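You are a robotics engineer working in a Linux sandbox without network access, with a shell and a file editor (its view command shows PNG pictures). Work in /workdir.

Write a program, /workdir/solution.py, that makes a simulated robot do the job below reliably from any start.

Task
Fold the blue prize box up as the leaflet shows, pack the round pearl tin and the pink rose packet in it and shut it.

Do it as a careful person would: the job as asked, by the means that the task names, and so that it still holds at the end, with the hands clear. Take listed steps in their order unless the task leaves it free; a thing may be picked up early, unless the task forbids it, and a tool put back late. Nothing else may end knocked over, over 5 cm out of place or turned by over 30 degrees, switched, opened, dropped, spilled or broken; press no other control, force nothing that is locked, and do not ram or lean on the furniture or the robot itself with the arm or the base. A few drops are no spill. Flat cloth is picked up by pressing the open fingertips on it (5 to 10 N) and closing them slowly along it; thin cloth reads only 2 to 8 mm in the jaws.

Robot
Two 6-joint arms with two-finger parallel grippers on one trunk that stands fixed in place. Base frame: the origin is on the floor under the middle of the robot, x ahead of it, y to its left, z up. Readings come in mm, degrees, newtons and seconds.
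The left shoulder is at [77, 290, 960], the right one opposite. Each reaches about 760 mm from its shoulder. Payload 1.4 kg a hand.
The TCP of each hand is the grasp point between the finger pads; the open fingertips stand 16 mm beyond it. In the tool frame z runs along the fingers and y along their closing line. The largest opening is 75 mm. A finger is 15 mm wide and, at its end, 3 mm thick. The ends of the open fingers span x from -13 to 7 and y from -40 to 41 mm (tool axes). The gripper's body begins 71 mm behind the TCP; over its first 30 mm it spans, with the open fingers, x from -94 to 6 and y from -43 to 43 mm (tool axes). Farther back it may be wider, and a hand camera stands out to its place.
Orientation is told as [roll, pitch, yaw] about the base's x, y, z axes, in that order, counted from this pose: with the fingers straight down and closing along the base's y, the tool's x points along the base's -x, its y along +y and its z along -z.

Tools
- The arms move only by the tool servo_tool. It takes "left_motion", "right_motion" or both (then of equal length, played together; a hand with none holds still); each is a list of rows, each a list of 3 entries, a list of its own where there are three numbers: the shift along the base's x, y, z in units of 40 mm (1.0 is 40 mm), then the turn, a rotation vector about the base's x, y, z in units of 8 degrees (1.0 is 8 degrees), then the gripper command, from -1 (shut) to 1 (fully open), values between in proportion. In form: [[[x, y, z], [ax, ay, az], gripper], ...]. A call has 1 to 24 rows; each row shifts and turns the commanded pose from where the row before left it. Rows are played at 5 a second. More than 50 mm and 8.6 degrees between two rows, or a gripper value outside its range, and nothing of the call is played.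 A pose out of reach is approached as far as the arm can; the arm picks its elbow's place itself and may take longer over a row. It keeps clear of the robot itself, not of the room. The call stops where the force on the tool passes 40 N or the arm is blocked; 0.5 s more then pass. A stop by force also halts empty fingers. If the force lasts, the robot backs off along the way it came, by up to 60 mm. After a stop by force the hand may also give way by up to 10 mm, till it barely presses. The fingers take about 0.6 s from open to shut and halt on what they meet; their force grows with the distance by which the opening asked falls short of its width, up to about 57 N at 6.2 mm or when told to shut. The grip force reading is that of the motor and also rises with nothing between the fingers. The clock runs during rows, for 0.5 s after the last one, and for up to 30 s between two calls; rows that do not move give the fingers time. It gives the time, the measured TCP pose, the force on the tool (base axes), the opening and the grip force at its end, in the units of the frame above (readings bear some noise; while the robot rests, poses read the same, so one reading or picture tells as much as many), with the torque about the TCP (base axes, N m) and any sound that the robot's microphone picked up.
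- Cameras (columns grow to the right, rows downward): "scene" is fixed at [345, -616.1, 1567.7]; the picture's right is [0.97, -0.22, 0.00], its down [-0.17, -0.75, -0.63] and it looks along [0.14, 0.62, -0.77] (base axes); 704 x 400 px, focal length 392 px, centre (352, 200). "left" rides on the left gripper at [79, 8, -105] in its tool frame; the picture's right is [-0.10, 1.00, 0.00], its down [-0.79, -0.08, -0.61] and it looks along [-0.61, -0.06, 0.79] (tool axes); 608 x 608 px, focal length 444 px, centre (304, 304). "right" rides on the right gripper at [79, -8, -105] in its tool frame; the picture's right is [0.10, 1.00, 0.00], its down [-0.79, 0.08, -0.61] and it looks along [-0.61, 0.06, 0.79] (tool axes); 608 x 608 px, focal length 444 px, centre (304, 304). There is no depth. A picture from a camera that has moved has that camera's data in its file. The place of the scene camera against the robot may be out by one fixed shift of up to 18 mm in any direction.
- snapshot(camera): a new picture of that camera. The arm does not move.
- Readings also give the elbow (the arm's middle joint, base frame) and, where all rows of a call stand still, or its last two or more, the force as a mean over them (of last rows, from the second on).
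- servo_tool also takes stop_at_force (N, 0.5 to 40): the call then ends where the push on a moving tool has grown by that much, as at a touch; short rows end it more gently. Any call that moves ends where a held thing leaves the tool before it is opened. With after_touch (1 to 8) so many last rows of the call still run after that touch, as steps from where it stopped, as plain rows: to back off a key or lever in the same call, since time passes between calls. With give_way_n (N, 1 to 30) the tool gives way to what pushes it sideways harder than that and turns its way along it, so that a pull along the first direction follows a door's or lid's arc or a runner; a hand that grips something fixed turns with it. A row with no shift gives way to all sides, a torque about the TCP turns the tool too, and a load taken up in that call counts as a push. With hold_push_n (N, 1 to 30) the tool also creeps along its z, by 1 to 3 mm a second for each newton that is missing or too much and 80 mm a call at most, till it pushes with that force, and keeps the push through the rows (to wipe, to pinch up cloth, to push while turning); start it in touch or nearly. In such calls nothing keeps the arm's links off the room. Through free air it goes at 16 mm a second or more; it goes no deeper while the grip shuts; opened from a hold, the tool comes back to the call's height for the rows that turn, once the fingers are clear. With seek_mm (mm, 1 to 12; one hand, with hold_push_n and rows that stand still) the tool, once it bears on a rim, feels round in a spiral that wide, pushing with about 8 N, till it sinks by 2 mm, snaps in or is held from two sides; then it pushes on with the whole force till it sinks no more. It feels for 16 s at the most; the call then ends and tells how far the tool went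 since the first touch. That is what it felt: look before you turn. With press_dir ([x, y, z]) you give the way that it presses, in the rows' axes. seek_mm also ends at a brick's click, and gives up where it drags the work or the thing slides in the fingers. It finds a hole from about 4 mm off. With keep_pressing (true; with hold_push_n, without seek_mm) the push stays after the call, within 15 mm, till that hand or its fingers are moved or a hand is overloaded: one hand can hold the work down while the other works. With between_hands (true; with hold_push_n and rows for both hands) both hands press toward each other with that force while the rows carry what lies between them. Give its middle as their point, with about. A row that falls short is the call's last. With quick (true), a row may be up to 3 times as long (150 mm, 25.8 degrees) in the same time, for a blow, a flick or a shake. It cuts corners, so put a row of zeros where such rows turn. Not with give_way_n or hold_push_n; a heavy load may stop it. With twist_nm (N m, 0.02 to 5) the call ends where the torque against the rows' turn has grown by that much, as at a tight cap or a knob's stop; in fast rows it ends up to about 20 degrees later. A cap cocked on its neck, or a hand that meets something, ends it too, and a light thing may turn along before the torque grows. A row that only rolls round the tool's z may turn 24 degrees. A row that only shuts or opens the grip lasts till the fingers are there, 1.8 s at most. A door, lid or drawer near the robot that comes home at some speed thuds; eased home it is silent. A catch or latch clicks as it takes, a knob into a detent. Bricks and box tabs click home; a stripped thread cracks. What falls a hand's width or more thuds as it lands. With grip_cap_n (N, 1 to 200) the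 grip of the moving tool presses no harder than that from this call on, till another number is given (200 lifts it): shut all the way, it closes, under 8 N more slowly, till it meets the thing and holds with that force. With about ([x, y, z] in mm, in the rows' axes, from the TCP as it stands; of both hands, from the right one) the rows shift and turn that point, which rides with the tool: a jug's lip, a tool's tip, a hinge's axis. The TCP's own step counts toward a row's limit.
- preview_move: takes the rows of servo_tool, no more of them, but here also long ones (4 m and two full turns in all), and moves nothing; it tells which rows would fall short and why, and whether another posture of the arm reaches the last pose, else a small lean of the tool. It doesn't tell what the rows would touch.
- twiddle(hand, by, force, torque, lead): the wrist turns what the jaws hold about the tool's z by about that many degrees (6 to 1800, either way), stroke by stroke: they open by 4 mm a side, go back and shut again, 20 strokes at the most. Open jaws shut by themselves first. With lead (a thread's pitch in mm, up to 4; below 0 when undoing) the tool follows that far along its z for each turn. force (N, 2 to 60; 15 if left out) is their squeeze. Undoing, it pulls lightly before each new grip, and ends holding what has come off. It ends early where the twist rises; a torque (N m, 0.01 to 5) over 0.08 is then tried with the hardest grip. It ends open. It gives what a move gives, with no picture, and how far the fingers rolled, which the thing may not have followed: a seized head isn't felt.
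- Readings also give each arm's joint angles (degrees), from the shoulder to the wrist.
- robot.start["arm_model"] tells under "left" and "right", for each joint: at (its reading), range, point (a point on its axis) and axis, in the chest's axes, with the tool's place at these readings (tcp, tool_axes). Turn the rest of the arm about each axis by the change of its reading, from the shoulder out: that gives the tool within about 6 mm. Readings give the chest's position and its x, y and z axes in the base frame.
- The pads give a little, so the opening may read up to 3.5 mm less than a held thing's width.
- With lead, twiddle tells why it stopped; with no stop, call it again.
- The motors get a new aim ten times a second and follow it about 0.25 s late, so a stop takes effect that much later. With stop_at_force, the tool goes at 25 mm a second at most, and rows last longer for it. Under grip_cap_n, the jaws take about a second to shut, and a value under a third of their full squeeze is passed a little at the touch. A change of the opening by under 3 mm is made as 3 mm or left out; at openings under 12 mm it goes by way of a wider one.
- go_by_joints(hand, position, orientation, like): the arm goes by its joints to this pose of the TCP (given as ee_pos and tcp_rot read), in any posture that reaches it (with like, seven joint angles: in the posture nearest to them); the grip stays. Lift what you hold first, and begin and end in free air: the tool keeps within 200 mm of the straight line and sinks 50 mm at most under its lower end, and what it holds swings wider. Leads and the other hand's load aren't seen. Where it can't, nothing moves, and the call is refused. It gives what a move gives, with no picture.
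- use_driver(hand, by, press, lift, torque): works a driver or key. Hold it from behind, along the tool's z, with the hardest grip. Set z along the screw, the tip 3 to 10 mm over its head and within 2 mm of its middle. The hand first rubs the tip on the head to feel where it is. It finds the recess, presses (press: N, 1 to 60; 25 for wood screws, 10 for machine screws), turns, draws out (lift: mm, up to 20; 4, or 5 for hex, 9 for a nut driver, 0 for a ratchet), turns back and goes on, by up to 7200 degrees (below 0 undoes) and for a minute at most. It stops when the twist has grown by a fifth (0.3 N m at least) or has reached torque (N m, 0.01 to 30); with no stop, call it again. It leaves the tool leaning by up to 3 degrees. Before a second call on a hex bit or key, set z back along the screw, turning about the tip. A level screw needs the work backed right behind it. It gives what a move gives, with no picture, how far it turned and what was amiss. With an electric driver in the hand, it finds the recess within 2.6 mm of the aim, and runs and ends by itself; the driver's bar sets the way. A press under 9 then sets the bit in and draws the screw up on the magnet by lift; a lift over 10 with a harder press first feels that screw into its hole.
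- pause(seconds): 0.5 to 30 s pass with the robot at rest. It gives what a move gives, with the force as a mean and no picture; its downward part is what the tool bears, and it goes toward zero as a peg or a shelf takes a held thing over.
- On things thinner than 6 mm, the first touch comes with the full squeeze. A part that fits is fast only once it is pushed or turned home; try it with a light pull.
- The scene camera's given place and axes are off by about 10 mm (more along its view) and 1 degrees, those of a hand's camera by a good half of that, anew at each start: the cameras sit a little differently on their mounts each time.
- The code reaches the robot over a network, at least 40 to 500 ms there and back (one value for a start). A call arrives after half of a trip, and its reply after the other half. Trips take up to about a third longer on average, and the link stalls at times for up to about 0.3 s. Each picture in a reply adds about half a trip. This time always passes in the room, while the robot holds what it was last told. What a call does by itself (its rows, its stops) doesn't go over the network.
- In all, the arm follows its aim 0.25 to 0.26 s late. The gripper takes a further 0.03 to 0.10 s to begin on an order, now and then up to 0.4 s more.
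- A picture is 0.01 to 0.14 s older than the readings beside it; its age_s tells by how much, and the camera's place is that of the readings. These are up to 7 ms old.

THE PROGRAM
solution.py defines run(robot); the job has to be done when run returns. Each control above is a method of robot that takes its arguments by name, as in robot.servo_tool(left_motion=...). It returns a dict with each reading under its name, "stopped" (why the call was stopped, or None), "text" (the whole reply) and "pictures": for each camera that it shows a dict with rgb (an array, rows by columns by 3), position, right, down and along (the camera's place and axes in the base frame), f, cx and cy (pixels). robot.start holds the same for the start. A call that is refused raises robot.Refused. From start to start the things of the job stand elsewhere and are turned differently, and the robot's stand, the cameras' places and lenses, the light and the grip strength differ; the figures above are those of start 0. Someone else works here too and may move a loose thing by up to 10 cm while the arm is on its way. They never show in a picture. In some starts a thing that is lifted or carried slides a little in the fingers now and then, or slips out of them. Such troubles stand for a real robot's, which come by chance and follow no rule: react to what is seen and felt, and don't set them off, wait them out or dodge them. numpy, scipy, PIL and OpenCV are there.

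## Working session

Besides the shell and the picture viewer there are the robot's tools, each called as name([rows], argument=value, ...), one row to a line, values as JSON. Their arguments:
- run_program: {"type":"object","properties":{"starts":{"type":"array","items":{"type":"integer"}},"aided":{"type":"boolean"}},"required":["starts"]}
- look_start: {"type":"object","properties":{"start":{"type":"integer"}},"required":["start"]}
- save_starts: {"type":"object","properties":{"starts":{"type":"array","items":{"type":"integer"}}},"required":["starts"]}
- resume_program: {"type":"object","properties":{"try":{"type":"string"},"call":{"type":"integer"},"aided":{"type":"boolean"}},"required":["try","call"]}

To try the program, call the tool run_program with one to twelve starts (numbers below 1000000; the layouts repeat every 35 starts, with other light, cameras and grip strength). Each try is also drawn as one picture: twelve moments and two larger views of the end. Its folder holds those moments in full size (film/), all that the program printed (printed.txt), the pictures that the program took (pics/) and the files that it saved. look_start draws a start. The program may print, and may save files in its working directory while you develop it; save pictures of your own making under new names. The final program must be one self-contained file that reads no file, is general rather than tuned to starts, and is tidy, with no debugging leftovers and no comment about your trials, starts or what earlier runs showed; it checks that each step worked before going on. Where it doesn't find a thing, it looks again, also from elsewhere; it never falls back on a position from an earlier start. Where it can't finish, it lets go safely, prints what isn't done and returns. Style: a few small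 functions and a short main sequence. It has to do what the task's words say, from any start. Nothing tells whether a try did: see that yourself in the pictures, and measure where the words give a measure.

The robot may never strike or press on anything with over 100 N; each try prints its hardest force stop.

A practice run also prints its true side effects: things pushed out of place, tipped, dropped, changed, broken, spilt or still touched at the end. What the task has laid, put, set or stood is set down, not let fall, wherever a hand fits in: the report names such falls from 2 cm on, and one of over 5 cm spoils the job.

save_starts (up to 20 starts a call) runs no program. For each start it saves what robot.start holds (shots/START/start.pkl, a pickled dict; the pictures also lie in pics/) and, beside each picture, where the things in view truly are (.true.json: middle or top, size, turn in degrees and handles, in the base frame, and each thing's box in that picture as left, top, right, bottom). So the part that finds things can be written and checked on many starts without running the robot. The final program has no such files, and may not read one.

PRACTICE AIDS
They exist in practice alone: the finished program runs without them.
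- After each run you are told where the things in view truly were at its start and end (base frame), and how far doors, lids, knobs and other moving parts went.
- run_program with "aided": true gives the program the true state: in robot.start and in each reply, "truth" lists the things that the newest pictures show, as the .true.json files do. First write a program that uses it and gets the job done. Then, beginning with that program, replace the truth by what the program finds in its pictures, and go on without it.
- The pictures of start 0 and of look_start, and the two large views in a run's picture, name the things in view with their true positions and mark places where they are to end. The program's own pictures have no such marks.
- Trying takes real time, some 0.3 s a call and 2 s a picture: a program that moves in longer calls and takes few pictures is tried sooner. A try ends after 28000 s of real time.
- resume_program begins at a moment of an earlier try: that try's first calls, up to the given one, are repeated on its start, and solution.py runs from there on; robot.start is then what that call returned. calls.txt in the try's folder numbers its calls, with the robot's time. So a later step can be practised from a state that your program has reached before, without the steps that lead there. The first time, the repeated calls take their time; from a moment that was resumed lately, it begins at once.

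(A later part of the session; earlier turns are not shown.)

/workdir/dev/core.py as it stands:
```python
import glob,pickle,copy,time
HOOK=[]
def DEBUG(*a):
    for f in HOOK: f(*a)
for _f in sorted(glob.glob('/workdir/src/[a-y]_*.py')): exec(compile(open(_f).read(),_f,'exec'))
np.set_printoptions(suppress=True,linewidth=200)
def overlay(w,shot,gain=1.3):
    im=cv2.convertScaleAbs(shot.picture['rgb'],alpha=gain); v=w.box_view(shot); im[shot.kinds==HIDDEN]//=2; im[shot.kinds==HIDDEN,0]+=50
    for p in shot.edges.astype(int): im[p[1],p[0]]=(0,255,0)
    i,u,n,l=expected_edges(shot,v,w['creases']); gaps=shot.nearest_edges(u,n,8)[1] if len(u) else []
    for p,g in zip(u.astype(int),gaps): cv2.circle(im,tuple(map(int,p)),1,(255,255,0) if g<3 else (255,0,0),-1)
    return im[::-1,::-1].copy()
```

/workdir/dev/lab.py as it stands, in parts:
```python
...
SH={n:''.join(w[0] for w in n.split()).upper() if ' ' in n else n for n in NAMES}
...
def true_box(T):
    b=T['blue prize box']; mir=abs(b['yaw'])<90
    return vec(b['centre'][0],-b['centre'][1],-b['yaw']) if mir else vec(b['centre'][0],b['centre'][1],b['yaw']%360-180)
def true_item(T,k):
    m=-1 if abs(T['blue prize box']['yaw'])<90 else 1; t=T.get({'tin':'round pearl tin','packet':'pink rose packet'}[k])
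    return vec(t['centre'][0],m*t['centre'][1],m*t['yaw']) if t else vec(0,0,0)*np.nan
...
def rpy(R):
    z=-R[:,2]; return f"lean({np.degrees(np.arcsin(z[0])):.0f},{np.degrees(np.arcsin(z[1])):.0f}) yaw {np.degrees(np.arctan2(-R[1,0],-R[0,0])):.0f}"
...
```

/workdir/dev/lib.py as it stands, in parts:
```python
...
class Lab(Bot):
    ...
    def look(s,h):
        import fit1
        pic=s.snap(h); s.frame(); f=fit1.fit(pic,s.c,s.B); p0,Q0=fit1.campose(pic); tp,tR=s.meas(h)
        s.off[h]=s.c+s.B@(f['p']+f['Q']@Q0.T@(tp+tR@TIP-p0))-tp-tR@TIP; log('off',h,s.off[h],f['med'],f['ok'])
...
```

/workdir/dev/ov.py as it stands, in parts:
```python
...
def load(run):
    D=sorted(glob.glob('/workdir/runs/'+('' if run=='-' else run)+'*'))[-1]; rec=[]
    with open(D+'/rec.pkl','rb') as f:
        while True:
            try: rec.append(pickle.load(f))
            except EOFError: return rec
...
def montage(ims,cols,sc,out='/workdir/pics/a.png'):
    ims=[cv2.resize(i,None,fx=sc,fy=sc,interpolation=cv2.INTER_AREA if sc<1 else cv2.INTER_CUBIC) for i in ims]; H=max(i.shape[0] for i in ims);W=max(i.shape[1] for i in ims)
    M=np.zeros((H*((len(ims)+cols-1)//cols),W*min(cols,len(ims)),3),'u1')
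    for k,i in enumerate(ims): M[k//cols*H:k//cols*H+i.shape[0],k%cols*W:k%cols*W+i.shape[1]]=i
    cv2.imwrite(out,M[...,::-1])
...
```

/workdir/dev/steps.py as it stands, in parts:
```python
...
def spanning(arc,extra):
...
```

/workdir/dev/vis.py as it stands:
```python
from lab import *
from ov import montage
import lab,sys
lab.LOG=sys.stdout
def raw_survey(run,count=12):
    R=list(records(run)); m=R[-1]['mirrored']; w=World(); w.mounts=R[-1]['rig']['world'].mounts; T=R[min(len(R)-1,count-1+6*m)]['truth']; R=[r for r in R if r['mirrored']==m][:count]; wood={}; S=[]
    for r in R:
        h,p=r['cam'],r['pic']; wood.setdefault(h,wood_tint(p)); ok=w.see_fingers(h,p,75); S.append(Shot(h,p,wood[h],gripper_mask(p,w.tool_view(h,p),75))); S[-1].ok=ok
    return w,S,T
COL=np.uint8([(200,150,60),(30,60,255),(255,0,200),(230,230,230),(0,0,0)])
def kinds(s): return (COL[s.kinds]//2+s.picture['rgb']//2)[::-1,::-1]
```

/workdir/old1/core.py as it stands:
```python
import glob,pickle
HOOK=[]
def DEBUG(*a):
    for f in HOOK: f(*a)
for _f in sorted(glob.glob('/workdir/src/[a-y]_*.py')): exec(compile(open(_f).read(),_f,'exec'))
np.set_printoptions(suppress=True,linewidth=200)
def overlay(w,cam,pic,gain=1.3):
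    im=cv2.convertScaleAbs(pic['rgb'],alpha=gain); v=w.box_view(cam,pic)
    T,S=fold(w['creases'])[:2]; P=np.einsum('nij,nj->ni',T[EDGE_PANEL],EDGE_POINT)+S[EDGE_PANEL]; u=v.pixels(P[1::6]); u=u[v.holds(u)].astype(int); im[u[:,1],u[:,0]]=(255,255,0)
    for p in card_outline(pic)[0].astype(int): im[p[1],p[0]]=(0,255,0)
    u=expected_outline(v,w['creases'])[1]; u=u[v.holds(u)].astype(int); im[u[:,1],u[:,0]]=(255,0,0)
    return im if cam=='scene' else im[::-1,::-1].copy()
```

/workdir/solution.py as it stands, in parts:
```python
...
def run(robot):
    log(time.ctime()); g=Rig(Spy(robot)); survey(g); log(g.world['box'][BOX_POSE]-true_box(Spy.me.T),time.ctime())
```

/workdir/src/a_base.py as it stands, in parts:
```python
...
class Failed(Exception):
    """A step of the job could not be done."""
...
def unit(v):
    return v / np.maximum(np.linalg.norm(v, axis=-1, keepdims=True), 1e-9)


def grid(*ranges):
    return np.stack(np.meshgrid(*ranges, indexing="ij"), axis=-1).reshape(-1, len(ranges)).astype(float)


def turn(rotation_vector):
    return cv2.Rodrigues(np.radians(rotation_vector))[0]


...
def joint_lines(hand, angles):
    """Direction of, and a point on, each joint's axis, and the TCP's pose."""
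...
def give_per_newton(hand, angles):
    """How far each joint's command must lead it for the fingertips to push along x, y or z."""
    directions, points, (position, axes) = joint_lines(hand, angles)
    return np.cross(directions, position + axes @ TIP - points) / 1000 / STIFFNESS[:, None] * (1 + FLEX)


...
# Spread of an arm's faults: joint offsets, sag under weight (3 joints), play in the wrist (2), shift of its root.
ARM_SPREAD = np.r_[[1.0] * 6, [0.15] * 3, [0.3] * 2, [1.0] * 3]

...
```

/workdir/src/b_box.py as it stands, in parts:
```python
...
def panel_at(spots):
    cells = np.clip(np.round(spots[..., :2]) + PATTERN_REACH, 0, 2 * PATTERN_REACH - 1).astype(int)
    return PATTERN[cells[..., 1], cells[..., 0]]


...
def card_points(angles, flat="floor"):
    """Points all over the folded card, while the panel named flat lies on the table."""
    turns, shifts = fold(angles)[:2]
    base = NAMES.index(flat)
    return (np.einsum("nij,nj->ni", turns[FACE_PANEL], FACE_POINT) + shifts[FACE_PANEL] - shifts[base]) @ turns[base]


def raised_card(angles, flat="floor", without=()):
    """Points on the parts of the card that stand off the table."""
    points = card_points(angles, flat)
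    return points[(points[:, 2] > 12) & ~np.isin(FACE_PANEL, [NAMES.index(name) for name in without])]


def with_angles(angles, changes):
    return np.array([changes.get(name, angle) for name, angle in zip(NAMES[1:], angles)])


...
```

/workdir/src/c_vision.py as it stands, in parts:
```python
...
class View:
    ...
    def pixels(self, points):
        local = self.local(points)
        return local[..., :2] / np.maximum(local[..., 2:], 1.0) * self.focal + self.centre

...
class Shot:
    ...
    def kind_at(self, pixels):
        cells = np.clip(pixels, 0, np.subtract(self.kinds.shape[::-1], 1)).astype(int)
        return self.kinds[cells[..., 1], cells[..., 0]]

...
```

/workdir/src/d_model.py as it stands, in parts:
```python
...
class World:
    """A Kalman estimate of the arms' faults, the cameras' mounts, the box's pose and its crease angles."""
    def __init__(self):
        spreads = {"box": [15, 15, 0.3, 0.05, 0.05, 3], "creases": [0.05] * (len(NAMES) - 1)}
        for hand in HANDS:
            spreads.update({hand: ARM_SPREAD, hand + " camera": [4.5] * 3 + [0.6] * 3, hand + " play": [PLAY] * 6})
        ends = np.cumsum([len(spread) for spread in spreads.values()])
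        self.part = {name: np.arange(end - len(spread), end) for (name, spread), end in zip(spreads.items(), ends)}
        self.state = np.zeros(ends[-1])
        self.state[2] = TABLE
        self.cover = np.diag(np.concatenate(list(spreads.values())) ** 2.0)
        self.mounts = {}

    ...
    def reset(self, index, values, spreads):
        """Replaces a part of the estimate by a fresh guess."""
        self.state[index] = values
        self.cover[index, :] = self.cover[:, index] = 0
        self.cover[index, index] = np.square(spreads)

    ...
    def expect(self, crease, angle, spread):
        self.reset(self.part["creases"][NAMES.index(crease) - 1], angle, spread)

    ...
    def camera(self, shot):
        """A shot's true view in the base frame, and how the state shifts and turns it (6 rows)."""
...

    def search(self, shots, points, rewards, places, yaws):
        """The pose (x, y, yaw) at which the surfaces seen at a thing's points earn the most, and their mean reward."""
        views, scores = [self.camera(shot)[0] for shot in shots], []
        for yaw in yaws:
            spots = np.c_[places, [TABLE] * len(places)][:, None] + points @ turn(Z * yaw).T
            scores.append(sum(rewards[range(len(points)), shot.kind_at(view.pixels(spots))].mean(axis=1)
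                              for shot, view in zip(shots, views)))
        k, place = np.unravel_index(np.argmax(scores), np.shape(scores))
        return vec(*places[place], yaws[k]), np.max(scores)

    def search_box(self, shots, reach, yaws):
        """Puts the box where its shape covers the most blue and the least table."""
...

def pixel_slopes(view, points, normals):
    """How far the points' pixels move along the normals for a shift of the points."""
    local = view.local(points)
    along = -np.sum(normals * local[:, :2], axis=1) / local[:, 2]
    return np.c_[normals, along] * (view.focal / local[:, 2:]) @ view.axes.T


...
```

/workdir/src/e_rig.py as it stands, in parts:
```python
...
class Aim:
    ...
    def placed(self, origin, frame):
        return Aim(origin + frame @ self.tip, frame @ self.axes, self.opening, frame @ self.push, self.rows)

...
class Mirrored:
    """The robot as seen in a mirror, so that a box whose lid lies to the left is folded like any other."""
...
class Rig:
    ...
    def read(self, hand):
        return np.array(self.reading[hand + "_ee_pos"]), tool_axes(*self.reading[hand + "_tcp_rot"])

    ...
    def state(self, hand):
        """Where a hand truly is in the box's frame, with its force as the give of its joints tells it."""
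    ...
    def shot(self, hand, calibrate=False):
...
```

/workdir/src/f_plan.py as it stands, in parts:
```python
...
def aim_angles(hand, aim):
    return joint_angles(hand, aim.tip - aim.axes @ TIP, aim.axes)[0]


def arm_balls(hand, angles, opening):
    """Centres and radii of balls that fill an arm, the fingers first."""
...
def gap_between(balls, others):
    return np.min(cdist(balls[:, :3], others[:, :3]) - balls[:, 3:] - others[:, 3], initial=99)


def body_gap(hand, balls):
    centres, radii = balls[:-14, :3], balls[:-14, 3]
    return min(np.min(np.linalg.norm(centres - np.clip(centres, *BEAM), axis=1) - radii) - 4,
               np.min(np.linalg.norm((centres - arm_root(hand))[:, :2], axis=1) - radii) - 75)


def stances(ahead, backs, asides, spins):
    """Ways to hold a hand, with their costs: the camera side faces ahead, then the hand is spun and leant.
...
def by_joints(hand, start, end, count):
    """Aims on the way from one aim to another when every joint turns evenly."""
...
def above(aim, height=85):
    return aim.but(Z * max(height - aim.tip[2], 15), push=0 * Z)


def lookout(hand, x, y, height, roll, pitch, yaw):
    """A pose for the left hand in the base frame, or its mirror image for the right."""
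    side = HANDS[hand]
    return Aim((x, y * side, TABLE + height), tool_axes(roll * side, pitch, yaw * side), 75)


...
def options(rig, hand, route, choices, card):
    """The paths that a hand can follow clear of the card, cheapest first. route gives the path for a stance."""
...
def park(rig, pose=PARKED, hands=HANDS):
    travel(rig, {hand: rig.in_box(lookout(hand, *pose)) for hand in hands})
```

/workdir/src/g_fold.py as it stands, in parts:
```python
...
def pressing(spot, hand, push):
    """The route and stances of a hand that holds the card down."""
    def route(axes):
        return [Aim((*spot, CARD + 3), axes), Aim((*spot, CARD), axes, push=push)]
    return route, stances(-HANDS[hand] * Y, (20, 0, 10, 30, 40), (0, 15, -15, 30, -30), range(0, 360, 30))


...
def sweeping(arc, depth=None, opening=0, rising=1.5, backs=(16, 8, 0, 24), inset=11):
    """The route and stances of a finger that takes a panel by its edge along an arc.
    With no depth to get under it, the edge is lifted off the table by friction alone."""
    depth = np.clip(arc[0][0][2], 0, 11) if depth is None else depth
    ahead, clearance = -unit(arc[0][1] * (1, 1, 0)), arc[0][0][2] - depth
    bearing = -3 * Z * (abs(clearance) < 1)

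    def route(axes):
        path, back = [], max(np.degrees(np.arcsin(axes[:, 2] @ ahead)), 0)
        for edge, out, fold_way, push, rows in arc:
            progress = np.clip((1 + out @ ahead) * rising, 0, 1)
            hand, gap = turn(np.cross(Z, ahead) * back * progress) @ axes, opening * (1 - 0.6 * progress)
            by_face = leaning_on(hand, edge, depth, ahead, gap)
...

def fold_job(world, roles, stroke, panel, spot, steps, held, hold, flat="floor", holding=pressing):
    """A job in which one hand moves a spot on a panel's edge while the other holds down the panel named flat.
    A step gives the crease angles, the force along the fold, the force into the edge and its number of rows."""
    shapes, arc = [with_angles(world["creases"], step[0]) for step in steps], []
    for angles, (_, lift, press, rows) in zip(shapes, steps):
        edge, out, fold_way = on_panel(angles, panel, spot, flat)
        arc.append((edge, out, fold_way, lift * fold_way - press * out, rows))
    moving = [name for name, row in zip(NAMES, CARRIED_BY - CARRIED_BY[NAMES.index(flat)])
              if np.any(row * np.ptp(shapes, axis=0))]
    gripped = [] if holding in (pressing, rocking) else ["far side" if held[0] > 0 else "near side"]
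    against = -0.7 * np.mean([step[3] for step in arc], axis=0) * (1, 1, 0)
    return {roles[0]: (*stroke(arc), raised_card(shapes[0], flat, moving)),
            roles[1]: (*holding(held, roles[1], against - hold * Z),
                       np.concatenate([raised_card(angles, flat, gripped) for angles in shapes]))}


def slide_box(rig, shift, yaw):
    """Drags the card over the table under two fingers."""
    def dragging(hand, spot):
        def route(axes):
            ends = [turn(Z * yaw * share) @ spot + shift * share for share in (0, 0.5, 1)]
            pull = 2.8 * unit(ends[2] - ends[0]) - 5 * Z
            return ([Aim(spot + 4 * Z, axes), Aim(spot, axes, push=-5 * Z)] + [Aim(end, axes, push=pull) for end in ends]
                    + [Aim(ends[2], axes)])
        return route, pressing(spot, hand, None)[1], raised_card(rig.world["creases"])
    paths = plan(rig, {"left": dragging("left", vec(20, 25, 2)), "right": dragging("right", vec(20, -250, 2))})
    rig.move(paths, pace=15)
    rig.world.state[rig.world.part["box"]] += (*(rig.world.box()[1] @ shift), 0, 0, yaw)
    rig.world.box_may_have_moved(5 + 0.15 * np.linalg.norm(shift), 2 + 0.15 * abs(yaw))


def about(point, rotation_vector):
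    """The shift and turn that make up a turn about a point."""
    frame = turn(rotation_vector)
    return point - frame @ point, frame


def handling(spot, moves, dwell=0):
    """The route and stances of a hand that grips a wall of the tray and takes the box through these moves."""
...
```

View /workdir/pics/a.png

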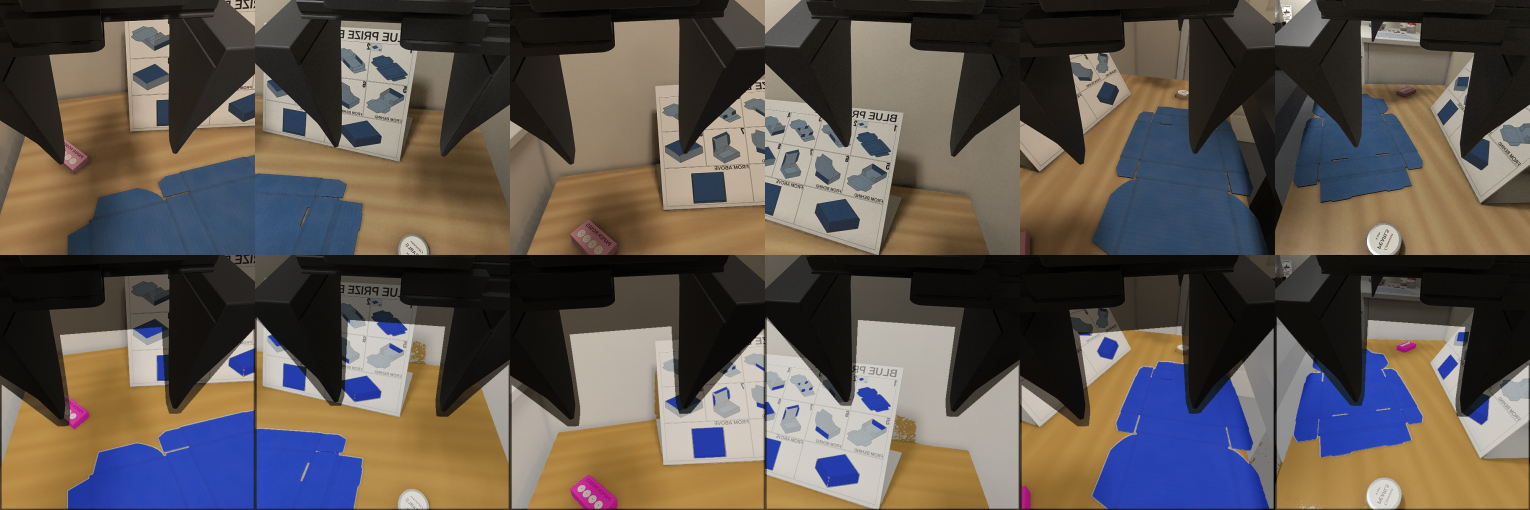

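```bash
cd /workdir; cat > src/h_look.py <<'E'
# ---------------------------------------------------------------- looking

HIGH_LOOKOUTS = (290, 330, 230, 0, -4, -5), (350, 270, 270, 0, -24, 0), PARKED
LOW_LOOKOUTS = (400, 150, 150, -10, 0, -40), (400, 110, 110, -25, 0, 10), (340, 140, 90, 0, -10, -80)
WIDE_SCALES = 45, 30, 20, 14, 10, 7, 5, 3, 2, 1, 1


def shots_from(rig, pose, calibrate=False):
    park(rig, pose)
    return [rig.shot(hand, calibrate) for hand in HANDS]


def share_seen(expected, seen):
    return (seen.sum() + 20) / (expected.sum() + 40)


def first_guess(world, pairs, yaw):
    """How well the flat box fits these pairs of shots when it lies about this way round, and the fitted world."""
    world = deepcopy(world)
    world.reset(BOX_POSE, (420, 0, yaw), 0)
    world.search_box(sum(pairs, []), 256, np.arange(-60, 61, 10))
    return share_seen(*np.sum([world.fit(pair, WIDE_SCALES) for pair in reversed(pairs)], axis=0)), world


def survey(rig):
    """Finds the flat box, and from it how the arms and cameras are out of true. Gives the shots taken."""
    lookouts = HIGH_LOOKOUTS
    for _ in range(4):
        pairs = [shots_from(rig, pose, calibrate=True) for pose in lookouts]
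        share, world = max((first_guess(rig.world, pairs, yaw) for yaw in (0, 180)), key=lambda guess: guess[0])
        if share < 0.7:
            lookouts = HIGH_LOOKOUTS + LOW_LOOKOUTS[:1]
        elif world["box"][5] > 90:
            rig.robot, rig.world = Mirrored(rig.robot), World()
        else:
            rig.world = world
            return sum(pairs + [look(rig, pose=pose) for pose in LOW_LOOKOUTS], [])
    raise Failed("the flat box is not to be seen")


E
cd dev; cat > v7.py <<'E'
from vis import *
ims=[]
for run in('061_start5','061_start7','061_start11','061_start22'):
    w,S,T=raw_survey(run); P=[S[i:i+2] for i in range(0,len(S),2)]; t=time.time()
    G=[first_guess(w,P[:3],y) for y in(0,180)]; w=max(G,key=lambda g:g[0])[1]
    print(run,[round(g[0],2) for g in G],(w.state[BOX_POSE]-true_box(T)).round(1),round(time.time()-t,1))
    print([round(share_seen(*w.fit(p)),2) for p in P[3:]],(w.state[BOX_POSE]-true_box(T)).round(1),*[w[k].round(1) for k in('left','left camera','right','right camera')],sep='\n  ')
    if run[-2:] in('11','22'): ims+=[overlay(w,s) for s in S[4:]]
montage(ims,4,.6)
E
python3 v7.py
```

```text
061_start5 [np.float64(0.28), np.float64(0.97)] [  1.6  34.7 189.9] 3.1
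[]
  [  1.6  34.7 189.9]
  [-1.1  0.3  0.2  1.4  1.1  3.1  0.   0.   0.   0.1 -0.1  0.2 -0.3  0.3]
  [-12.4  -7.3   3.9  -0.6   0.1   1.2]
  [ 0.2 -0.7  0.1 -2.8 -1.6  0.4 -0.1  0.  -0.  -0.2  0.3 -0.3  0.1 -0.7]
  [-5.   5.   3.   0.1  0.2 -1.1]
061_start7 [np.float64(0.98), np.float64(0.31)] [ 6.1 -0.1  0.8] 3.4
[np.float64(0.98), np.float64(0.98), np.float64(0.98)]
  [4.8 2.5 1.1]
  [-0.7 -0.8  0.1 -1.  -1.4 -1.5  0.  -0.   0.   0.2  0.2 -0.   0.2 -0.1]
  [ 4.8  0.1 -3.2  0.4 -0.4  0.1]
  [ 0.3 -0.8  0.1 -2.2 -0.1  0.5  0.  -0.   0.   0.2  0.2 -0.1 -0.1  0.2]
  [ 5.7 -0.5  3.2 -0.3 -0.1 -0.7]
061_start11 [np.float64(0.98), np.float64(0.39)] [4.5 5.  0.4] 3.0
[np.float64(0.97), np.float64(0.97), np.float64(0.95)]
  [2.1 8.7 0.7]
  [-1.1 -0.5  0.1  1.3 -0.7 -2.4  0.   0.   0.   0.2  0.3  0.2  0.4 -0. ]
  [ 8.3  2.3 -6.2 -0.2 -0.  -0.1]
  [ 1.2 -0.8  0.4 -1.4  0.9  2.7  0.  -0.   0.   0.   0.3 -0.2 -0.3 -0.2]
  [-1.6  2.8  5.5  0.7 -0.2 -0.1]
061_start22 [np.float64(0.99), np.float64(0.34)] [-8.4  5.9  0.7] 3.2
[np.float64(0.99), np.float64(0.97), np.float64(0.93)]
  [-12.    8.1   0.9]
  [-1.5  0.2  0.   4.1  0.1  3.8  0.   0.1  0.1  0.1  0.1  0.4 -0.3 -0. ]
  [-2.4 -6.3  8.  -0.4 -0.9  0.7]
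  [ 1.8 -1.1  0.2  0.5  1.1 -2.4  0.1  0.   0.   0.3  0.2 -0.3  0.3  0.1]
  [ 9.   2.2 -8.1  0.1 -0.  -0.4]
```

```bash
cd /workdir; cat > dev/ed.py <<'E'
def sub(f,a,b):
    f='/workdir/src/'+f+'.py'; s=open(f).read(); assert s.count(a)>=1,(f,a); open(f,'w').write(s.replace(a,b))
def cut(f,a,b,new):
    f='/workdir/src/'+f+'.py'; s=open(f).read(); i=s.index(a); j=s.index(b,i+1) if b else len(s); open(f,'w').write(s[:i]+new+s[j:])
E
cd dev; python3 - <<'E'
from ed import *
sub('a_base','np.r_[[1.0] * 6,','np.r_[1, 1, 1, 2, 1.3, 2,')
sub('d_model','[4.5] * 3 + [0.6] * 3','[6, 4.5, 6] + [0.6] * 3')
cut('d_model','    def search(self','def pixel_slopes','''    def search(self, shots, thing, pose, reach, yaws, step=12):
        """The pose (x, y, yaw) near this one at which a thing's points show the surfaces that they should,
        and its score, which is about 1 for one clear sighting."""
        (points, rewards), views = thing, [self.camera(shot)[0] for shot in shots]
        for _ in range(3):
            places = grid(*[np.arange(-way, way + 0.1, step) for way in reach], [TABLE]) + (*pose[:2], 0)
            scores = np.zeros((len(yaws), len(places)))
            for (k, yaw), (shot, view) in product(enumerate(yaws), zip(shots, views)):
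                kinds = shot.kind_at(view.pixels(places[:, None] + points @ turn(Z * (pose[2] + yaw)).T))
                scores[k] += np.maximum(rewards[range(len(points)), kinds].mean(axis=1), 0) ** 3
            k, place = np.unravel_index(np.argmax(scores), scores.shape)
            pose, reach, step = vec(*places[place, :2], pose[2] + yaws[k]), (step, step), step / 3
            yaws = np.linspace(-1, 1, 7) * (yaws[1] - yaws[0]) if len(yaws) > 1 else [0]
        return pose, np.cbrt(np.max(scores))

    def search_box(self, shots, reach):
        """Puts the box where its shape covers the most blue and the least table."""
        points = card_points(self["creases"])[::9]
        box = points, np.tile(vec(-1, 1, -0.3, -0.3, 0), (len(points), 1))
        self.reset(BOX_POSE, self.search(shots, box, self.state[BOX_POSE], reach, range(-48, 49, 12), 20)[0], (15, 15, 4))


''')
sub('h_look','256, np.arange(-60, 61, 10))','(180, 320))')
open('/workdir/src/h_look.py','a').write('''class Table:
    """The clear part of the table: its near edge, and for each y how far it reaches till the leaflet or its end."""

    def __init__(self, world, shots):
        xs, ys = np.arange(100, 900, 4), np.arange(-800, 800, 4)
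        cells, votes = grid(xs, ys, [TABLE]), np.zeros((len(xs) * len(ys), HIDDEN + 1))
        for shot in shots:
            view = world.camera(shot)[0]
            votes[range(len(cells)), shot.kind_at(view.pixels(cells))] += np.linalg.norm(cells - view.position, axis=1) ** -4
        votes[:, HIDDEN] = 1200.0 ** -4
        kinds = np.argmax(votes, axis=1).reshape(len(xs), len(ys))
        blocked = cv2.morphologyEx(np.uint8(kinds >= PALE), cv2.MORPH_OPEN, np.ones((15, 15), np.uint8))
        blocked[-1] = 1
        starts = np.sum((kinds[1:] == WOOD) & (kinds[:-1] == PALE), axis=1)[:100]
        first = np.argmax(np.convolve(starts, [1, 2, 2, 2, 1], "same"))
        self.edge = np.average(xs[:100] + 2, weights=starts * (np.abs(np.arange(100) - first) < 3) + 1e-9)
        ends = xs[first + 25 + np.argmax(blocked[first + 25:], axis=0)]
        pieces = np.cumsum(ends < self.edge + 130)
        own = np.flatnonzero(pieces == pieces[np.argmin(np.abs(ys - world["box"][1]))])[1:]
        self.ys, self.ends = ys[own], ends[own]
        self.kinds = kinds

    def room(self, points):
        """How far points lie inside the table's sides and the leaflet."""
        return np.min([np.interp(points[..., 1], self.ys, self.ends) - points[..., 0],
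                       points[..., 1] - self.ys[0], self.ys[-1] - points[..., 1]], axis=0)

    def obstacles(self):
        """Points on the leaflet, which leans back, and on whatever may stand beside the table."""
        slope = [(end + 0.7 * height, y, TABLE + height) for y, end in zip(self.ys[::2], self.ends[::2])
                 for height in range(0, 270, 8)]
        return np.r_[slope, grid(range(200, 900, 15), self.ys[[0, -1]] + (-20, 20), TABLE + np.arange(0, 210, 15))]


def appearance(outline, colours, heights):
    """Points on and round a thing of 20 mm height, and what each kind of surface is worth there."""
    on = [np.c_[outline * size, [height] * len(outline)] for size, height in zip((0.9, 0.9, 0.5), heights)]
    around = [np.c_[outline + unit(outline) * gap, [20] * len(outline)] for gap in (5, 12, 20)]
    return np.concatenate(on + around), np.repeat([colours, -np.array(colours)], 3 * len(outline), axis=0)


ROUND = np.array([turn(Z * angle)[:2, 0] for angle in range(0, 360, 30)])
OBLONG = np.array([spot for spot in grid(np.linspace(-45, 45, 5), (-22.5, 0, 22.5)) if spot[1] or abs(spot[0]) == 45])
GIFTS = {"pearl tin": (appearance(25 * ROUND, (-1, -1, -1, 1, 0), (20, 20, 20)), [0], 25 * ROUND),
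         "rose packet": (appearance(OBLONG, (-1, -1, 1, 0, 0), (20, 1, 20)), range(-90, 90, 30), OBLONG)}


''')
E
cat > v7.py <<'E'
from vis import *
ims=[]
for run in sys.argv[1:]:
    w,S,T=raw_survey(run); P=[S[i:i+2] for i in range(0,len(S),2)]; t=time.time()
    G=[first_guess(w,P[:3],y) for y in(0,180)]; w=max(G,key=lambda g:g[0])[1]
    sh=[share_seen(*w.fit(p)) for p in P[3:]]; print(run,np.round([g[0] for g in G]+sh,2),(w.state[BOX_POSE]-true_box(T)).round(1),round(time.time()-t,1),end=' ')
    tb=Table(w,S); im=COL[tb.kinds].copy(); print('E',round(tb.edge),tb.ys[[0,-1]],end=' ')
    for y,e in zip(tb.ys,tb.ends): im[(e-100)//4,(y+800)//4]=im[int(tb.edge-100)//4,(y+800)//4]=(255,0,0)
    for k,(thing,yaws,_) in GIFTS.items():
        t=time.time(); p,s=w.search(S,thing,vec(480,np.mean(tb.ys),0),(264,480),yaws); print(k[-3:],round(s,2),(p-true_item(T,k.split()[1])).round(),round(time.time()-t,1),end=' '); cv2.circle(im,(int(p[1]+800)//4,int(p[0]-100)//4),14,(0,255,0))
    print(); ims.append(im[::-1,::-1])
montage(ims,3,1)
E
python3 v7.py 061_start{5,7,11,22}
```

```text
061_start5 [0.28 0.97] [  3.   32.4 190.4] 1.8 Traceback (most recent call last):
  File "/workdir/dev/v7.py", line 7, in <module>
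    tb=Table(w,S); im=COL[tb.kinds].copy(); print('E',round(tb.edge),tb.ys[[0,-1]],end=' ')
                                                                     ~~~~~^^^^^^^^
IndexError: index 0 is out of bounds for axis 0 with size 0
```

```bash
cd /workdir/dev; python3 v7.py 061_start{7,11,22}; python3 -c "
from vis import *
w,S,T=raw_survey('061_start5'); w=first_guess(w,[S[i:i+2] for i in(0,2,4)],180)[1]; tb=Table(w,S); print(tb.edge)
montage([cv2.imread('/workdir/pics/a.png')[...,::-1],COL[tb.kinds][::-1,::-1]],1,1.2)"
```

```text
061_start7 [0.98 0.32 0.98 0.98 0.98] [5.  2.4 1. ] 2.6 E 291 [-436  472] tin 1.02 [  7.   1. -49.] 0.2 ket 0.74 [-18.   9.   2.] 1.1 
061_start11 [0.98 0.35 0.97 0.98 0.95] [2.1 9.1 0.6] 2.4 E 336 [-592  320] tin 1.51 [-6. 10. 38.] 0.2 ket 0.75 [ 6. 22.  1.] 1.2 
061_start22 [0.99 0.3  0.99 0.97 0.93] [-12.2   7.5   1. ] 2.6 E 224 [-324  452] tin 0.99 [-18. -12.  33.] 0.2 ket 0.95 [-6.  6.  4.] 1.2 
465.69230726745593
```

View /workdir/pics/a.png

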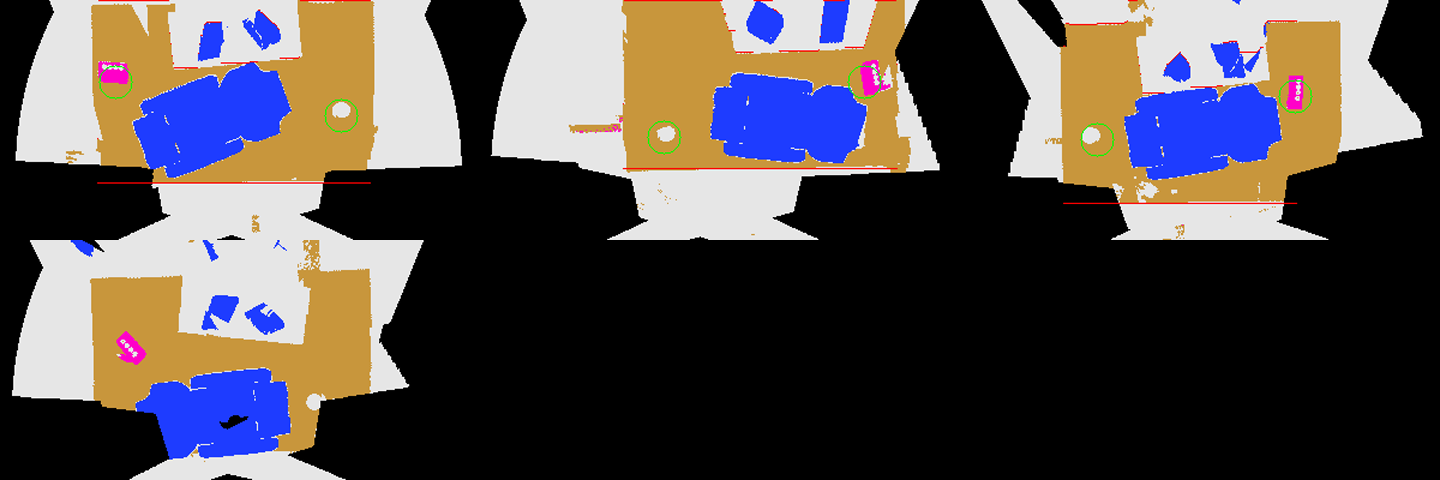

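```bash
cd /workdir/dev; python3 - <<'E'
from ed import *
cut('h_look','class Table:','    def room(','''class Table:
    """The clear part of the table: its near edge, and for each y how far it reaches till the leaflet or its end."""

    def __init__(self, world, shots):
        xs, ys = np.arange(100, 900, 4), np.arange(-800, 800, 4)
        cells, votes = grid(xs, ys, [TABLE]), np.zeros((len(xs) * len(ys), HIDDEN + 1))
        for shot in shots:
            view = world.camera(shot)[0]
            nearness = np.linalg.norm(cells - view.position, axis=1) ** -4
            votes[range(len(cells)), shot.kind_at(view.pixels(cells))] += nearness
        votes[:, HIDDEN] = 1200.0 ** -4
        origin, frame = world.box()
        card = np.uint8(panel_at((cells - origin) @ frame) >= 0).reshape(len(xs), -1)
        kinds = np.where(cv2.dilate(card, np.ones((5, 5))), HIDDEN, np.argmax(votes, axis=1).reshape(card.shape))
        wood = np.select([kinds == WOOD, np.isin(kinds, (BLUE, PALE))], [1, -1])
        near = np.argmin(np.cumsum(wood[xs < 420][:, np.abs(ys) < 250].sum(axis=1)))
        across = np.cumsum(wood[near:near + 60].sum(axis=0))
        own = slice(np.argmin(across[ys < 0]) + 1, np.sum(ys < 0) + np.argmax(across[ys >= 0]))
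        blocked = cv2.morphologyEx(np.uint8(wood[near + 40:, own] < 0), cv2.MORPH_OPEN, np.ones((17, 17)))
        blocked[-1] = 1
        self.edge, self.ys, self.ends = xs[near] + 2, ys[own], xs[near + 40 + np.argmax(blocked, axis=0)]
        self.kinds = kinds

''')
E
python3 v7.py 061_start{5,7,11,22}
```

```text
061_start5 [0.28 0.97] [  3.   32.4 190.4] 1.9 E 194 [-436  480] tin 0.77 [253. -83.  54.] 0.1 ket 0.85 [ -7. 710.  85.] 0.6 
061_start7 [0.98 0.32 0.98 0.98 0.98] [5.  2.4 1. ] 2.5 E 290 [-444  460] tin 1.01 [  7.   1. -49.] 0.2 ket 0.75 [-18.  10.  -2.] 1.2 
061_start11 [0.98 0.35 0.97 0.98 0.95] [2.1 9.1 0.6] 2.5 E 334 [-596  312] tin 1.53 [-7. 10. 38.] 0.2 ket 0.76 [ 8. 22. -6.] 1.3 
061_start22 [0.99 0.3  0.99 0.97 0.93] [-12.2   7.5   1. ] 2.8 E 226 [-468  452] tin 0.99 [-18. -12.  33.] 0.2 ket 0.95 [-6.  6.  4.] 1.2 
```

```bash
cd /workdir/dev; python3 - <<'E'
from ed import *
sub('g_fold','ahead, clearance = -unit(arc[0][1] * (1, 1, 0)),','ahead, clearance = unit((arc[0][2] - arc[0][1]) * (1, 1, 0)),')
cut('g_fold','def slide_box','def about(','')
sub('g_fold','def fold_job(','''def spanning(arc):
    """The route and stances of an open hand with one finger on the lid and the other behind the back wall."""
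    def route(axes):
        path = []
        for spot, out, fold_way, push, rows in arc:
            lean = turn(X * min(42, np.degrees(np.arccos(np.clip((spot[1] + 84) / 77, 0, 1)))))
            path.append(Aim(spot - lean @ Y * 39.5 + 1.5 * Z * (out[1] > 0.8), lean @ axes, 75, push, rows, fold_way))
        return ([path[0].but(vec(0, -45, 8), push=0 * Z), path[0].but(-25 * Y, push=0 * Z, rows=3)] + path
                + [path[-1].but(10 * Z, push=0 * Z, rows=3)])
    return route, stances(Y, [0], SIDEWAYS[:3], (90, -90))


def fold_job(''')
open('/workdir/src/i_jobs.py','w').write('''# ---------------------------------------------------------------- the leaflet's steps, each as a choice of jobs

ENDS = {"far": 1, "near": -1}
FRONT = ["front", "rim", "inner", "far front ear", "near front ear"]


def swing(crease, start, top, lift):
    """Steps that fold a panel past its place and hold it there, since it springs back by two fifths."""
    angles = np.linspace(start, top, int((top - start) / 18) + 2)[1:]
    steps = [({crease: angle}, np.interp(angle, (50, 110), (lift, 3)), np.interp(angle, (25, 55, 90), (6.5, 4, 0)), 3)
             for angle in angles]
    return [({crease: start}, 0, np.interp(start, (30, 80), (5, 0)), 3)] + steps + [({crease: top}, 3, 0, 25)]


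def sliding(world, pose):
    """Drags the flat card to a pose under two fingers."""
    origin, frame = world.box()
    shift, yaw = (vec(*pose[:2], origin[2]) - origin) @ frame, pose[2] - world["box"][5]

    def dragging(hand, spot):
        ends = [turn(Z * yaw * share) @ spot + shift * share for share in (0, 0.5, 1)]
        pull = 2.8 * unit(ends[2] - ends[0]) - 5 * Z

        def route(axes):
            return ([Aim(spot + 4 * Z, axes), Aim(spot, axes, push=-5 * Z)] + [Aim(end, axes, push=pull) for end in ends]
                    + [Aim(ends[2], axes)])
        return route, pressing(spot, hand, None)[1], raised_card(world["creases"])
    return [{"left": dragging("left", vec(-20, 110, 2)), "right": dragging("right", vec(-20, -230, 2))}]


def side_tilt(world, end, depth):
    """Starts a side's crease: the side is held on the table while the card is lifted by the opposite one."""
    flip, side, other = ENDS[end], end + " side", "near side" if end == "far" else "far side"
    start, bent = world.angle(side), world.angle(other)
    steps = [({side: angle, other: bent + give}, lift, 6, rows) for angle, give, lift, rows in (
        (start, 0, 0, 3), (start + 3, 1, 0.5, 3), (14, 4, 1.3, 3), (28, 4, 1.3, 3), (43, 5, 1.5, 3), (43, 5, 1.5, 15),
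        (30, 3, 0.8, 3), (18, 1, 0.4, 3))]
    steps[0][0][side] = 0
    return [fold_job(world, roles, partial(sweeping, depth=depth, opening=opening), other,
                     (-139.4 * flip, 30 * HANDS[roles[0]]), steps, (105 * flip, 15 * HANDS[roles[1]]), 12, side)
            for roles, opening in product(ROLES, (0, 75) if bent > 6 else [0])]


def side_fold(world, end, depth):
    side = end + " side"
    return [fold_job(world, roles, partial(sweeping, depth=depth, opening=opening), side,
                     (139.4 * ENDS[end], 40 * HANDS[roles[0]]), swing(side, world.angle(side), 133, 3.8),
                     (0, 20 * HANDS[roles[1]]), 16) for roles, opening in product(ROLES, (0, 75))]


def ear_fold(world, ear):
    side, (_, way, _) = PANELS[ear][:2]
    flip, roles, start = ENDS[ear.split()[0]], ROLES[int(way < 0)], world.angle(ear)
    steps = [({ear: angle, side: 85}, 1.5, 0, 3) for angle in np.linspace(start, 150, 6)[1:]]
    steps = [({ear: start}, 0, 0, 3)] + steps + [(steps[-1][0], 1.3, 0, 20)]
    return [fold_job(world, roles, partial(swinging, hand=roles[0]), ear, (137.5 * flip, 117 * way), steps,
                     (93.5 * flip, -50 * way), 6, holding=clamping)]


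def front_roll(world):
    start = max(world.angle("front"), 11)
    steps = [({"front": start}, 0, 4, 3)] + [({"front": front, "rim": rim, "inner": inner}, *forces)
                                             for front, rim, inner, *forces in (
        (start - 3, 5, 5, 1.5, 5, 3), (start, 6, 6, 2.2, 5.5, 3), (26, 9, 8, 3.2, 5.5, 4), (45, 9, 8, 3, 4, 3),
        (62, 8, 8, 2.5, 2, 3), (76, 8, 8, 2.3, 0, 3))]
    return [fold_job(world, ROLES[0], rolling, "inner", (0, 182.4), steps, (94 * flip, -35), 12, holding=lifting)
            for flip in (1, -1)]


def rim_press(world):
    """Presses the rolled front wall's tabs into their slots."""
    def route(axes):
        return [Aim((0, 78, 58), axes), Aim((0, 78, 51), axes, push=-5 * Z, rows=4),
                Aim((0, 78, 51), axes, push=-10 * Z, rows=4)]
    return [{"left": (route, stances(-Y, (0, 10), SIDEWAYS[:3], [0]), raised_card(world["creases"], without=FRONT))}]


def carrying(world, pose):
    """Takes the box to a pose by its front wall."""
    origin, frame = world.box()
    shift, yaw = (vec(*pose[:2], origin[2]) - origin) @ frame, pose[2] - world["box"][5]
    moves = [(shift * share, turn(Z * yaw * share)) for share in (1 / 3, 2 / 3, 1)]
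    return [{"left": (*handling((0, 78), moves), raised_card(world["creases"], without=FRONT))}]


def wing_tilt(world, end, depth):
    """Starts a wing's crease: the wing is held on the table while the box is tipped onto it."""
    flip, wing = ENDS[end], end + " wing"
    moves = [about(vec(90 * flip, 0, 1.3), Y * flip * angle) for angle in (0, 15, 30, 45, 45, 30, 22, 15, 8, 0)]
    press, choices = pressing((105 * flip, -215), "right", -12 * Z)
    card = np.concatenate([raised_card(with_angles(world["creases"], {wing: angle}), wing) for angle in (0, 22, 45)])
    return [{"left": (*handling((0, 78), moves, 15), raised_card(world["creases"], without=FRONT)),
             "right": (lambda axes: press(axes)[:1] + press(axes), choices, card)}]


def wing_fold(world, end, depth):
    flip, wing = ENDS[end], end + " wing"
    return [fold_job(world, ROLES[1], partial(sweeping, depth=depth, opening=opening), wing, (126.9 * flip, -205),
                     swing(wing, world.angle(wing), 150, 4.2), (offset * flip, -170), 11)
            for opening, offset in ((0, 10), (75, 0))]


def back_tilt(world):
    """Starts the back wall's crease by tipping the tray onto it, which leaves the lid raised off the table."""
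    moves = [about(vec(0, -HALF_Y, 1.3), X * angle) for angle in (15, 30, 45, 45, 30, 15, 5, 0)]
    return [{"left": (*handling((HALF_X * flip, -10), moves, 15), raised_card(world["creases"], without=[end + " side"]))}
            for end, flip in ENDS.items()]


def flap_fold(world):
    start = max(world.angle("flap"), 28)
    steps = [({"flap": start}, 0, 0, 3)] * 2 + [({"flap": start}, 4.2, 4, 3)] + swing("flap", start, 122, 4.2)[1:]
    steps = [({**angles, "back": 0, "lid": 0}, *rest) for angles, *rest in steps]
    return [fold_job(world, ROLES[1], partial(sweeping, depth=16, rising=0.15, backs=(35, 28, 42)), "flap", (0, -322.7),
                     steps, (0, -205), 13, holding=rocking)]


def back_fold(world):
    """Stands the back wall up and starts the lid's crease, while the front wall is held."""
    back, lid = world.angle("back"), world.angle("lid")
    steps = [(back, lid, 0, 0, 3)] + [(angle, lid + give, 1, 0.8, 4)
                                      for angle, give in ((25, 4), (45, 8), (65, 10), (85, 12)) if angle > back + 5]
    steps += [(90, 22, 1.5, 0.3, 4), (90, 32, 1.6, 0.3, 4), (90, 32, 1.6, 0.3, 15), (75, 26, 0.5, 0, 4), (52, 18, 0, 0, 4)]

    def holding(axes):
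        place = Aim((0, 78, 26), axes, 40)
        return [place, place.but(opening=0, rows=5), place.but(opening=0, push=-3 * Z)]
    return lid_job(world, partial(sweeping, depth=22, rising=0.25, backs=(35, 28, 42), inset=70), -282.7, steps,
                   holding, stances(-Y, [0], SIDEWAYS[:5], (90, -90)))


def lid_shut(world):
    """Lowers the lid against a stop at the front wall, which then tucks the flap in."""
    start = vec(world.angle("back"), world.angle("lid"), 0, 0)
    steps = [(*step, 4) for step in np.linspace(start, (90, max(55, start[1] + 3), 2, 0), 5)] + [
        (90, 64, 2.7, 0, 4), (90, 70, 2.7, 0, 4), (90, 70, 2.2, 0, 1), (90, 70, 2.2, 0, 1), (90, 70, 2.6, -0.6, 1),
        (90, 70, 4, -2.4, 1), (90, 75, 4.1, -2.7, 4), (90, 80, 3.9, -3, 4), (90, 81, 3.4, 0, 1), (90, 85, 5, 0, 4),
        (90, 88, 5, 0, 4)]

    def tucking(axes):
        stop = Aim((0, 88, 36), axes, 70, -0.1 * Z)
        return [stop.but(10 * Y, push=0 * Z)] + [stop] * 8 + [Aim((0, y, z), axes, 70, -push * Z, rows) for y, z, push, rows in (
            (108, 40, 0, 1), (108, 86, 0, 1), (85, 78, 0.1, 4), (68, 72, 0.1, 5), (70, 61, 0.1, 1), (72, 58, 0.1, 1),
            (100, 60, 0, 1))]
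    return lid_job(world, spanning, -192, steps, tucking, stances(-Y, (25, 32, 18), [0], [0]))


def lid_job(world, stroke, spot, steps, route, choices):
    """A job in which the right hand moves back wall and lid, and the left one works at the front wall."""
    steps = [({"back": back, "lid": lid}, *rest) for back, lid, *rest in steps]
    job = fold_job(world, ROLES[1], stroke, "lid", (0, spot), steps, (0, 0), 0)
    return [{**job, "left": (route, choices, raised_card(world["creases"], without=FRONT + ["flap"]))}]


''')
E
cat > dry.py <<'E'
from lab import *
import lab,sys
lab.LOG=sys.stdout
START=pickle.load(open('/workdir/shots/15/start.pkl','rb'))
class Dummy: start=START
def dry(x,y,yaw,gap=None,**ang):
    g=Rig(Dummy()); w=g.world; w.state[w.part['box']]=(x,y,750,0,0,yaw); g.objection=lambda p:''
    inv={v:k for k,v in SH.items()}
    for k,v in ang.items(): w.expect(inv[k],v,.3)
    for h in HANDS: g.aim[h]=lookout(h,*PARKED)
    if gap is not None:
        t=Table.__new__(Table); t.ys=np.arange(-440,440,4); t.ends=np.where(abs(t.ys+60)<260,x+139+gap,890); g.obstacles=t.obstacles()
    return g
def diag(rig,*jobs):
    out=[]
    for job in jobs:
        L=[options(rig,h,*job[h]) for h in job]; s=' '.join(f'{h[0]}:{len(l)}' for h,l in zip(job,L))
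        if len(L)==2 and all(L):
            C=sorted(product(*L),key=lambda c:c[0][0]+c[1][0])[:2500]; G=np.array([gap_between(c[0][2][::3],c[1][2][::3]) for c in C]); s+=f' maxgap {G.max():.0f}'
            for c,gp in zip(C,G):
                if gp>45: s+=f' cost {c[0][0]+c[1][0]:.1f} '+' | '.join(rpy(o[1][0].axes).replace('lean','').replace(' yaw ','') for o in c); break
        elif all(L): s+=' '+rpy(L[0][0][1][0].axes)
        out.append(s)
    return ' || '.join(out)
def cost(rig,jobs):
    C=[(sum(o[0] for o in c),c) for job in jobs for c in product(*[options(rig,h,*job[h]) for h in job])]
    for k,c in sorted(C,key=lambda c:c[0])[:6000]:
        if len(c)==1 or gap_between(c[0][2][::3],c[1][2][::3])>40: return round(k,1)
    return '--'
def why(rig,hand,route,choices,card,top=2):
    box=rig.world.box(); tree=cKDTree(np.r_[card@box[1].T+box[0],rig.obstacles]); R=[]
    for c,axes in choices:
        path=route(axes); aims=[a.placed(*box) for a in path+[above(path[0])]]; aims+=by_joints(hand,aims[-1],lookout(hand,*PARKED),9)[:5]; M={}
        def put(k,v,i): M[k]=min(M.get(k,(99,0)),(round(v),i))
        for i,a in enumerate(aims):
            q=aim_angles(hand,a); p=q+give_per_newton(hand,q)@a.push; b=arm_balls(hand,q,a.opening)
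            for j in range(6): put(f'q{j+1}',min(min(q[j],p[j])-JOINT_MIN[j],JOINT_MAX[j]-max(q[j],p[j])),i)
            put('body',body_gap(hand,b),i); put('card',2*np.min(tree.query(b[:,:3])[0]-b[:,3]),i); put('table',np.min((b[:,2]-b[:,3])[b[:,3]>11])-760,i)
            if a.push.any(): put('cbody',body_gap(hand,arm_balls(hand,p,a.opening))-6,i); put('lead',(MOST_LEAD-np.linalg.norm(joint_lines(hand,p)[2][0]+a.axes@TIP-a.tip))/2,i)
        R.append((sorted((v,k) for k,v in M.items())[:3],rpy(axes)))
    for r in sorted(R,reverse=True)[:top]: print('   ',hand,r[1],' '.join(f'{k}={v[0]}@{v[1]}' for v,k in r[0]))
def explain(rig,*jobs):
    for job in jobs:
        for h in job:
            if len(options(rig,h,*job[h]))<3: why(rig,h,*job[h])
    return diag(rig,*jobs)
UP=dict(FS=86,NS=86); EARS=dict(FS=89,NS=89,FFE=90,NFE=90,FBE=88,NBE=88); TRAY=dict(EARS,front=90,rim=81,inner=98); WINGS=dict(TRAY,FW=93,NW=93)
A={'tFhook':({},lambda w:side_tilt(w,'far',10)),'tFpry':({},lambda w:side_tilt(w,'far',None)),'tNpry':({},lambda w:side_tilt(w,'near',None)),'tN2':(dict(FS=11),lambda w:side_tilt(w,'near',None)),'tF2':(dict(NS=11),lambda w:side_tilt(w,'far',None)),
 'sF':(dict(FS=11),lambda w:side_fold(w,'far',None)),'sNhook':(dict(FS=86),lambda w:side_fold(w,'near',10)),'sN':(dict(FS=86,NS=11),lambda w:side_fold(w,'near',None)),
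 **{SH[e]:(UP,partial(ear_fold,ear=e)) for e in NAMES if 'ear' in e.split()},'roll':(EARS,front_roll),'rim':(TRAY,rim_press)}
B={'tFW':(TRAY,lambda w:wing_tilt(w,'far',None)),'tNW':(TRAY,lambda w:wing_tilt(w,'near',None)),'FW':(dict(TRAY,FW=14),lambda w:wing_fold(w,'far',None)),'NWhook':(dict(TRAY,FW=93),lambda w:wing_fold(w,'near',10)),'NW':(dict(TRAY,FW=93,NW=14),lambda w:wing_fold(w,'near',None)),
 'tB':(WINGS,back_tilt),'flap':(dict(WINGS,back=14),flap_fold),'back':(dict(WINGS,back=14,flap=70),back_fold),'shut':(dict(WINGS,back=44,lid=13,flap=70),lid_shut)}
E
cat > t3.py <<'E'
from dry import *
J={'A':A,'B':B}[sys.argv[1]]
print(' '*14,*[f'{k:>6}' for k in J])
for p in eval(sys.argv[2]):
    t=time.time(); r=[]
    for k,(ang,f) in J.items(): g=dry(p[0],p[1],0,p[2],**ang); r.append(cost(g,f(g.world)))
    print(f'{str(p):14}',*[f'{c:>6}' for c in r],round(time.time()-t),flush=True)
E
export OMP_NUM_THREADS=1 OPENBLAS_NUM_THREADS=1; python3 t3.py A "[(x,15,30) for x in(335,360,385,410,435)]" > a.txt & python3 t3.py B "[(x,90,30) for x in(335,360,385,410,435)]+[(385,y,30) for y in(50,130,170)]" > b.txt; wait; cat a.txt b.txt
```

```text
               tFhook  tFpry  tNpry    tN2    tF2     sF sNhook     sN    FFE    FBE    NFE    NBE   roll    rim
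(335, 15, 30)      --     --    4.4    2.6     --    3.2     --     --    1.5    1.5    1.8    1.9    2.0    2.7 36
(360, 15, 30)     6.7     --    5.7    2.5    1.7    3.3    4.2    4.3    1.5    1.5    1.4    1.4    1.0    2.3 41
(385, 15, 30)     2.5    2.8    7.4    2.8    1.8    3.5    3.5    3.4    1.5    1.5    1.4    1.4    0.9    2.0 38
(410, 15, 30)     1.9    2.0     --    3.2    2.0    3.2    3.0    3.2    3.2    2.1    1.4    1.4    1.0    1.9 37
(435, 15, 30)     3.1    3.2     --    4.0    3.0    4.2    3.2    3.0     --    5.0    1.4    1.4    1.0    1.8 34
                  tFW    tNW     FW NWhook     NW     tB   flap   back   shut
(335, 90, 30)     2.1     --    3.6     --    5.1    1.2    0.9    0.9    0.9 19
(360, 90, 30)     2.8    4.4    3.6   12.3    4.2    1.2    0.9    0.9    0.9 20
(385, 90, 30)     3.1    1.6    3.6    4.8    4.0    1.3    1.0    0.9    0.9 18
(410, 90, 30)     4.0    1.2    3.6    3.8    3.9    1.4    1.1    0.9    0.9 18
(435, 90, 30)      --    1.0    3.8    3.7    3.7    1.5    1.3    1.1    0.9 15
(385, 50, 30)     3.4    1.2    3.5    3.3    3.2    1.7    1.3    1.0    1.2 16
(385, 130, 30)    3.0    1.7    4.0    4.9    7.0    1.0    0.8    0.9    0.8 22
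(385, 170, 30)    3.0    2.0    5.4    4.9    7.0    0.6    0.8    1.1    1.0 23
```

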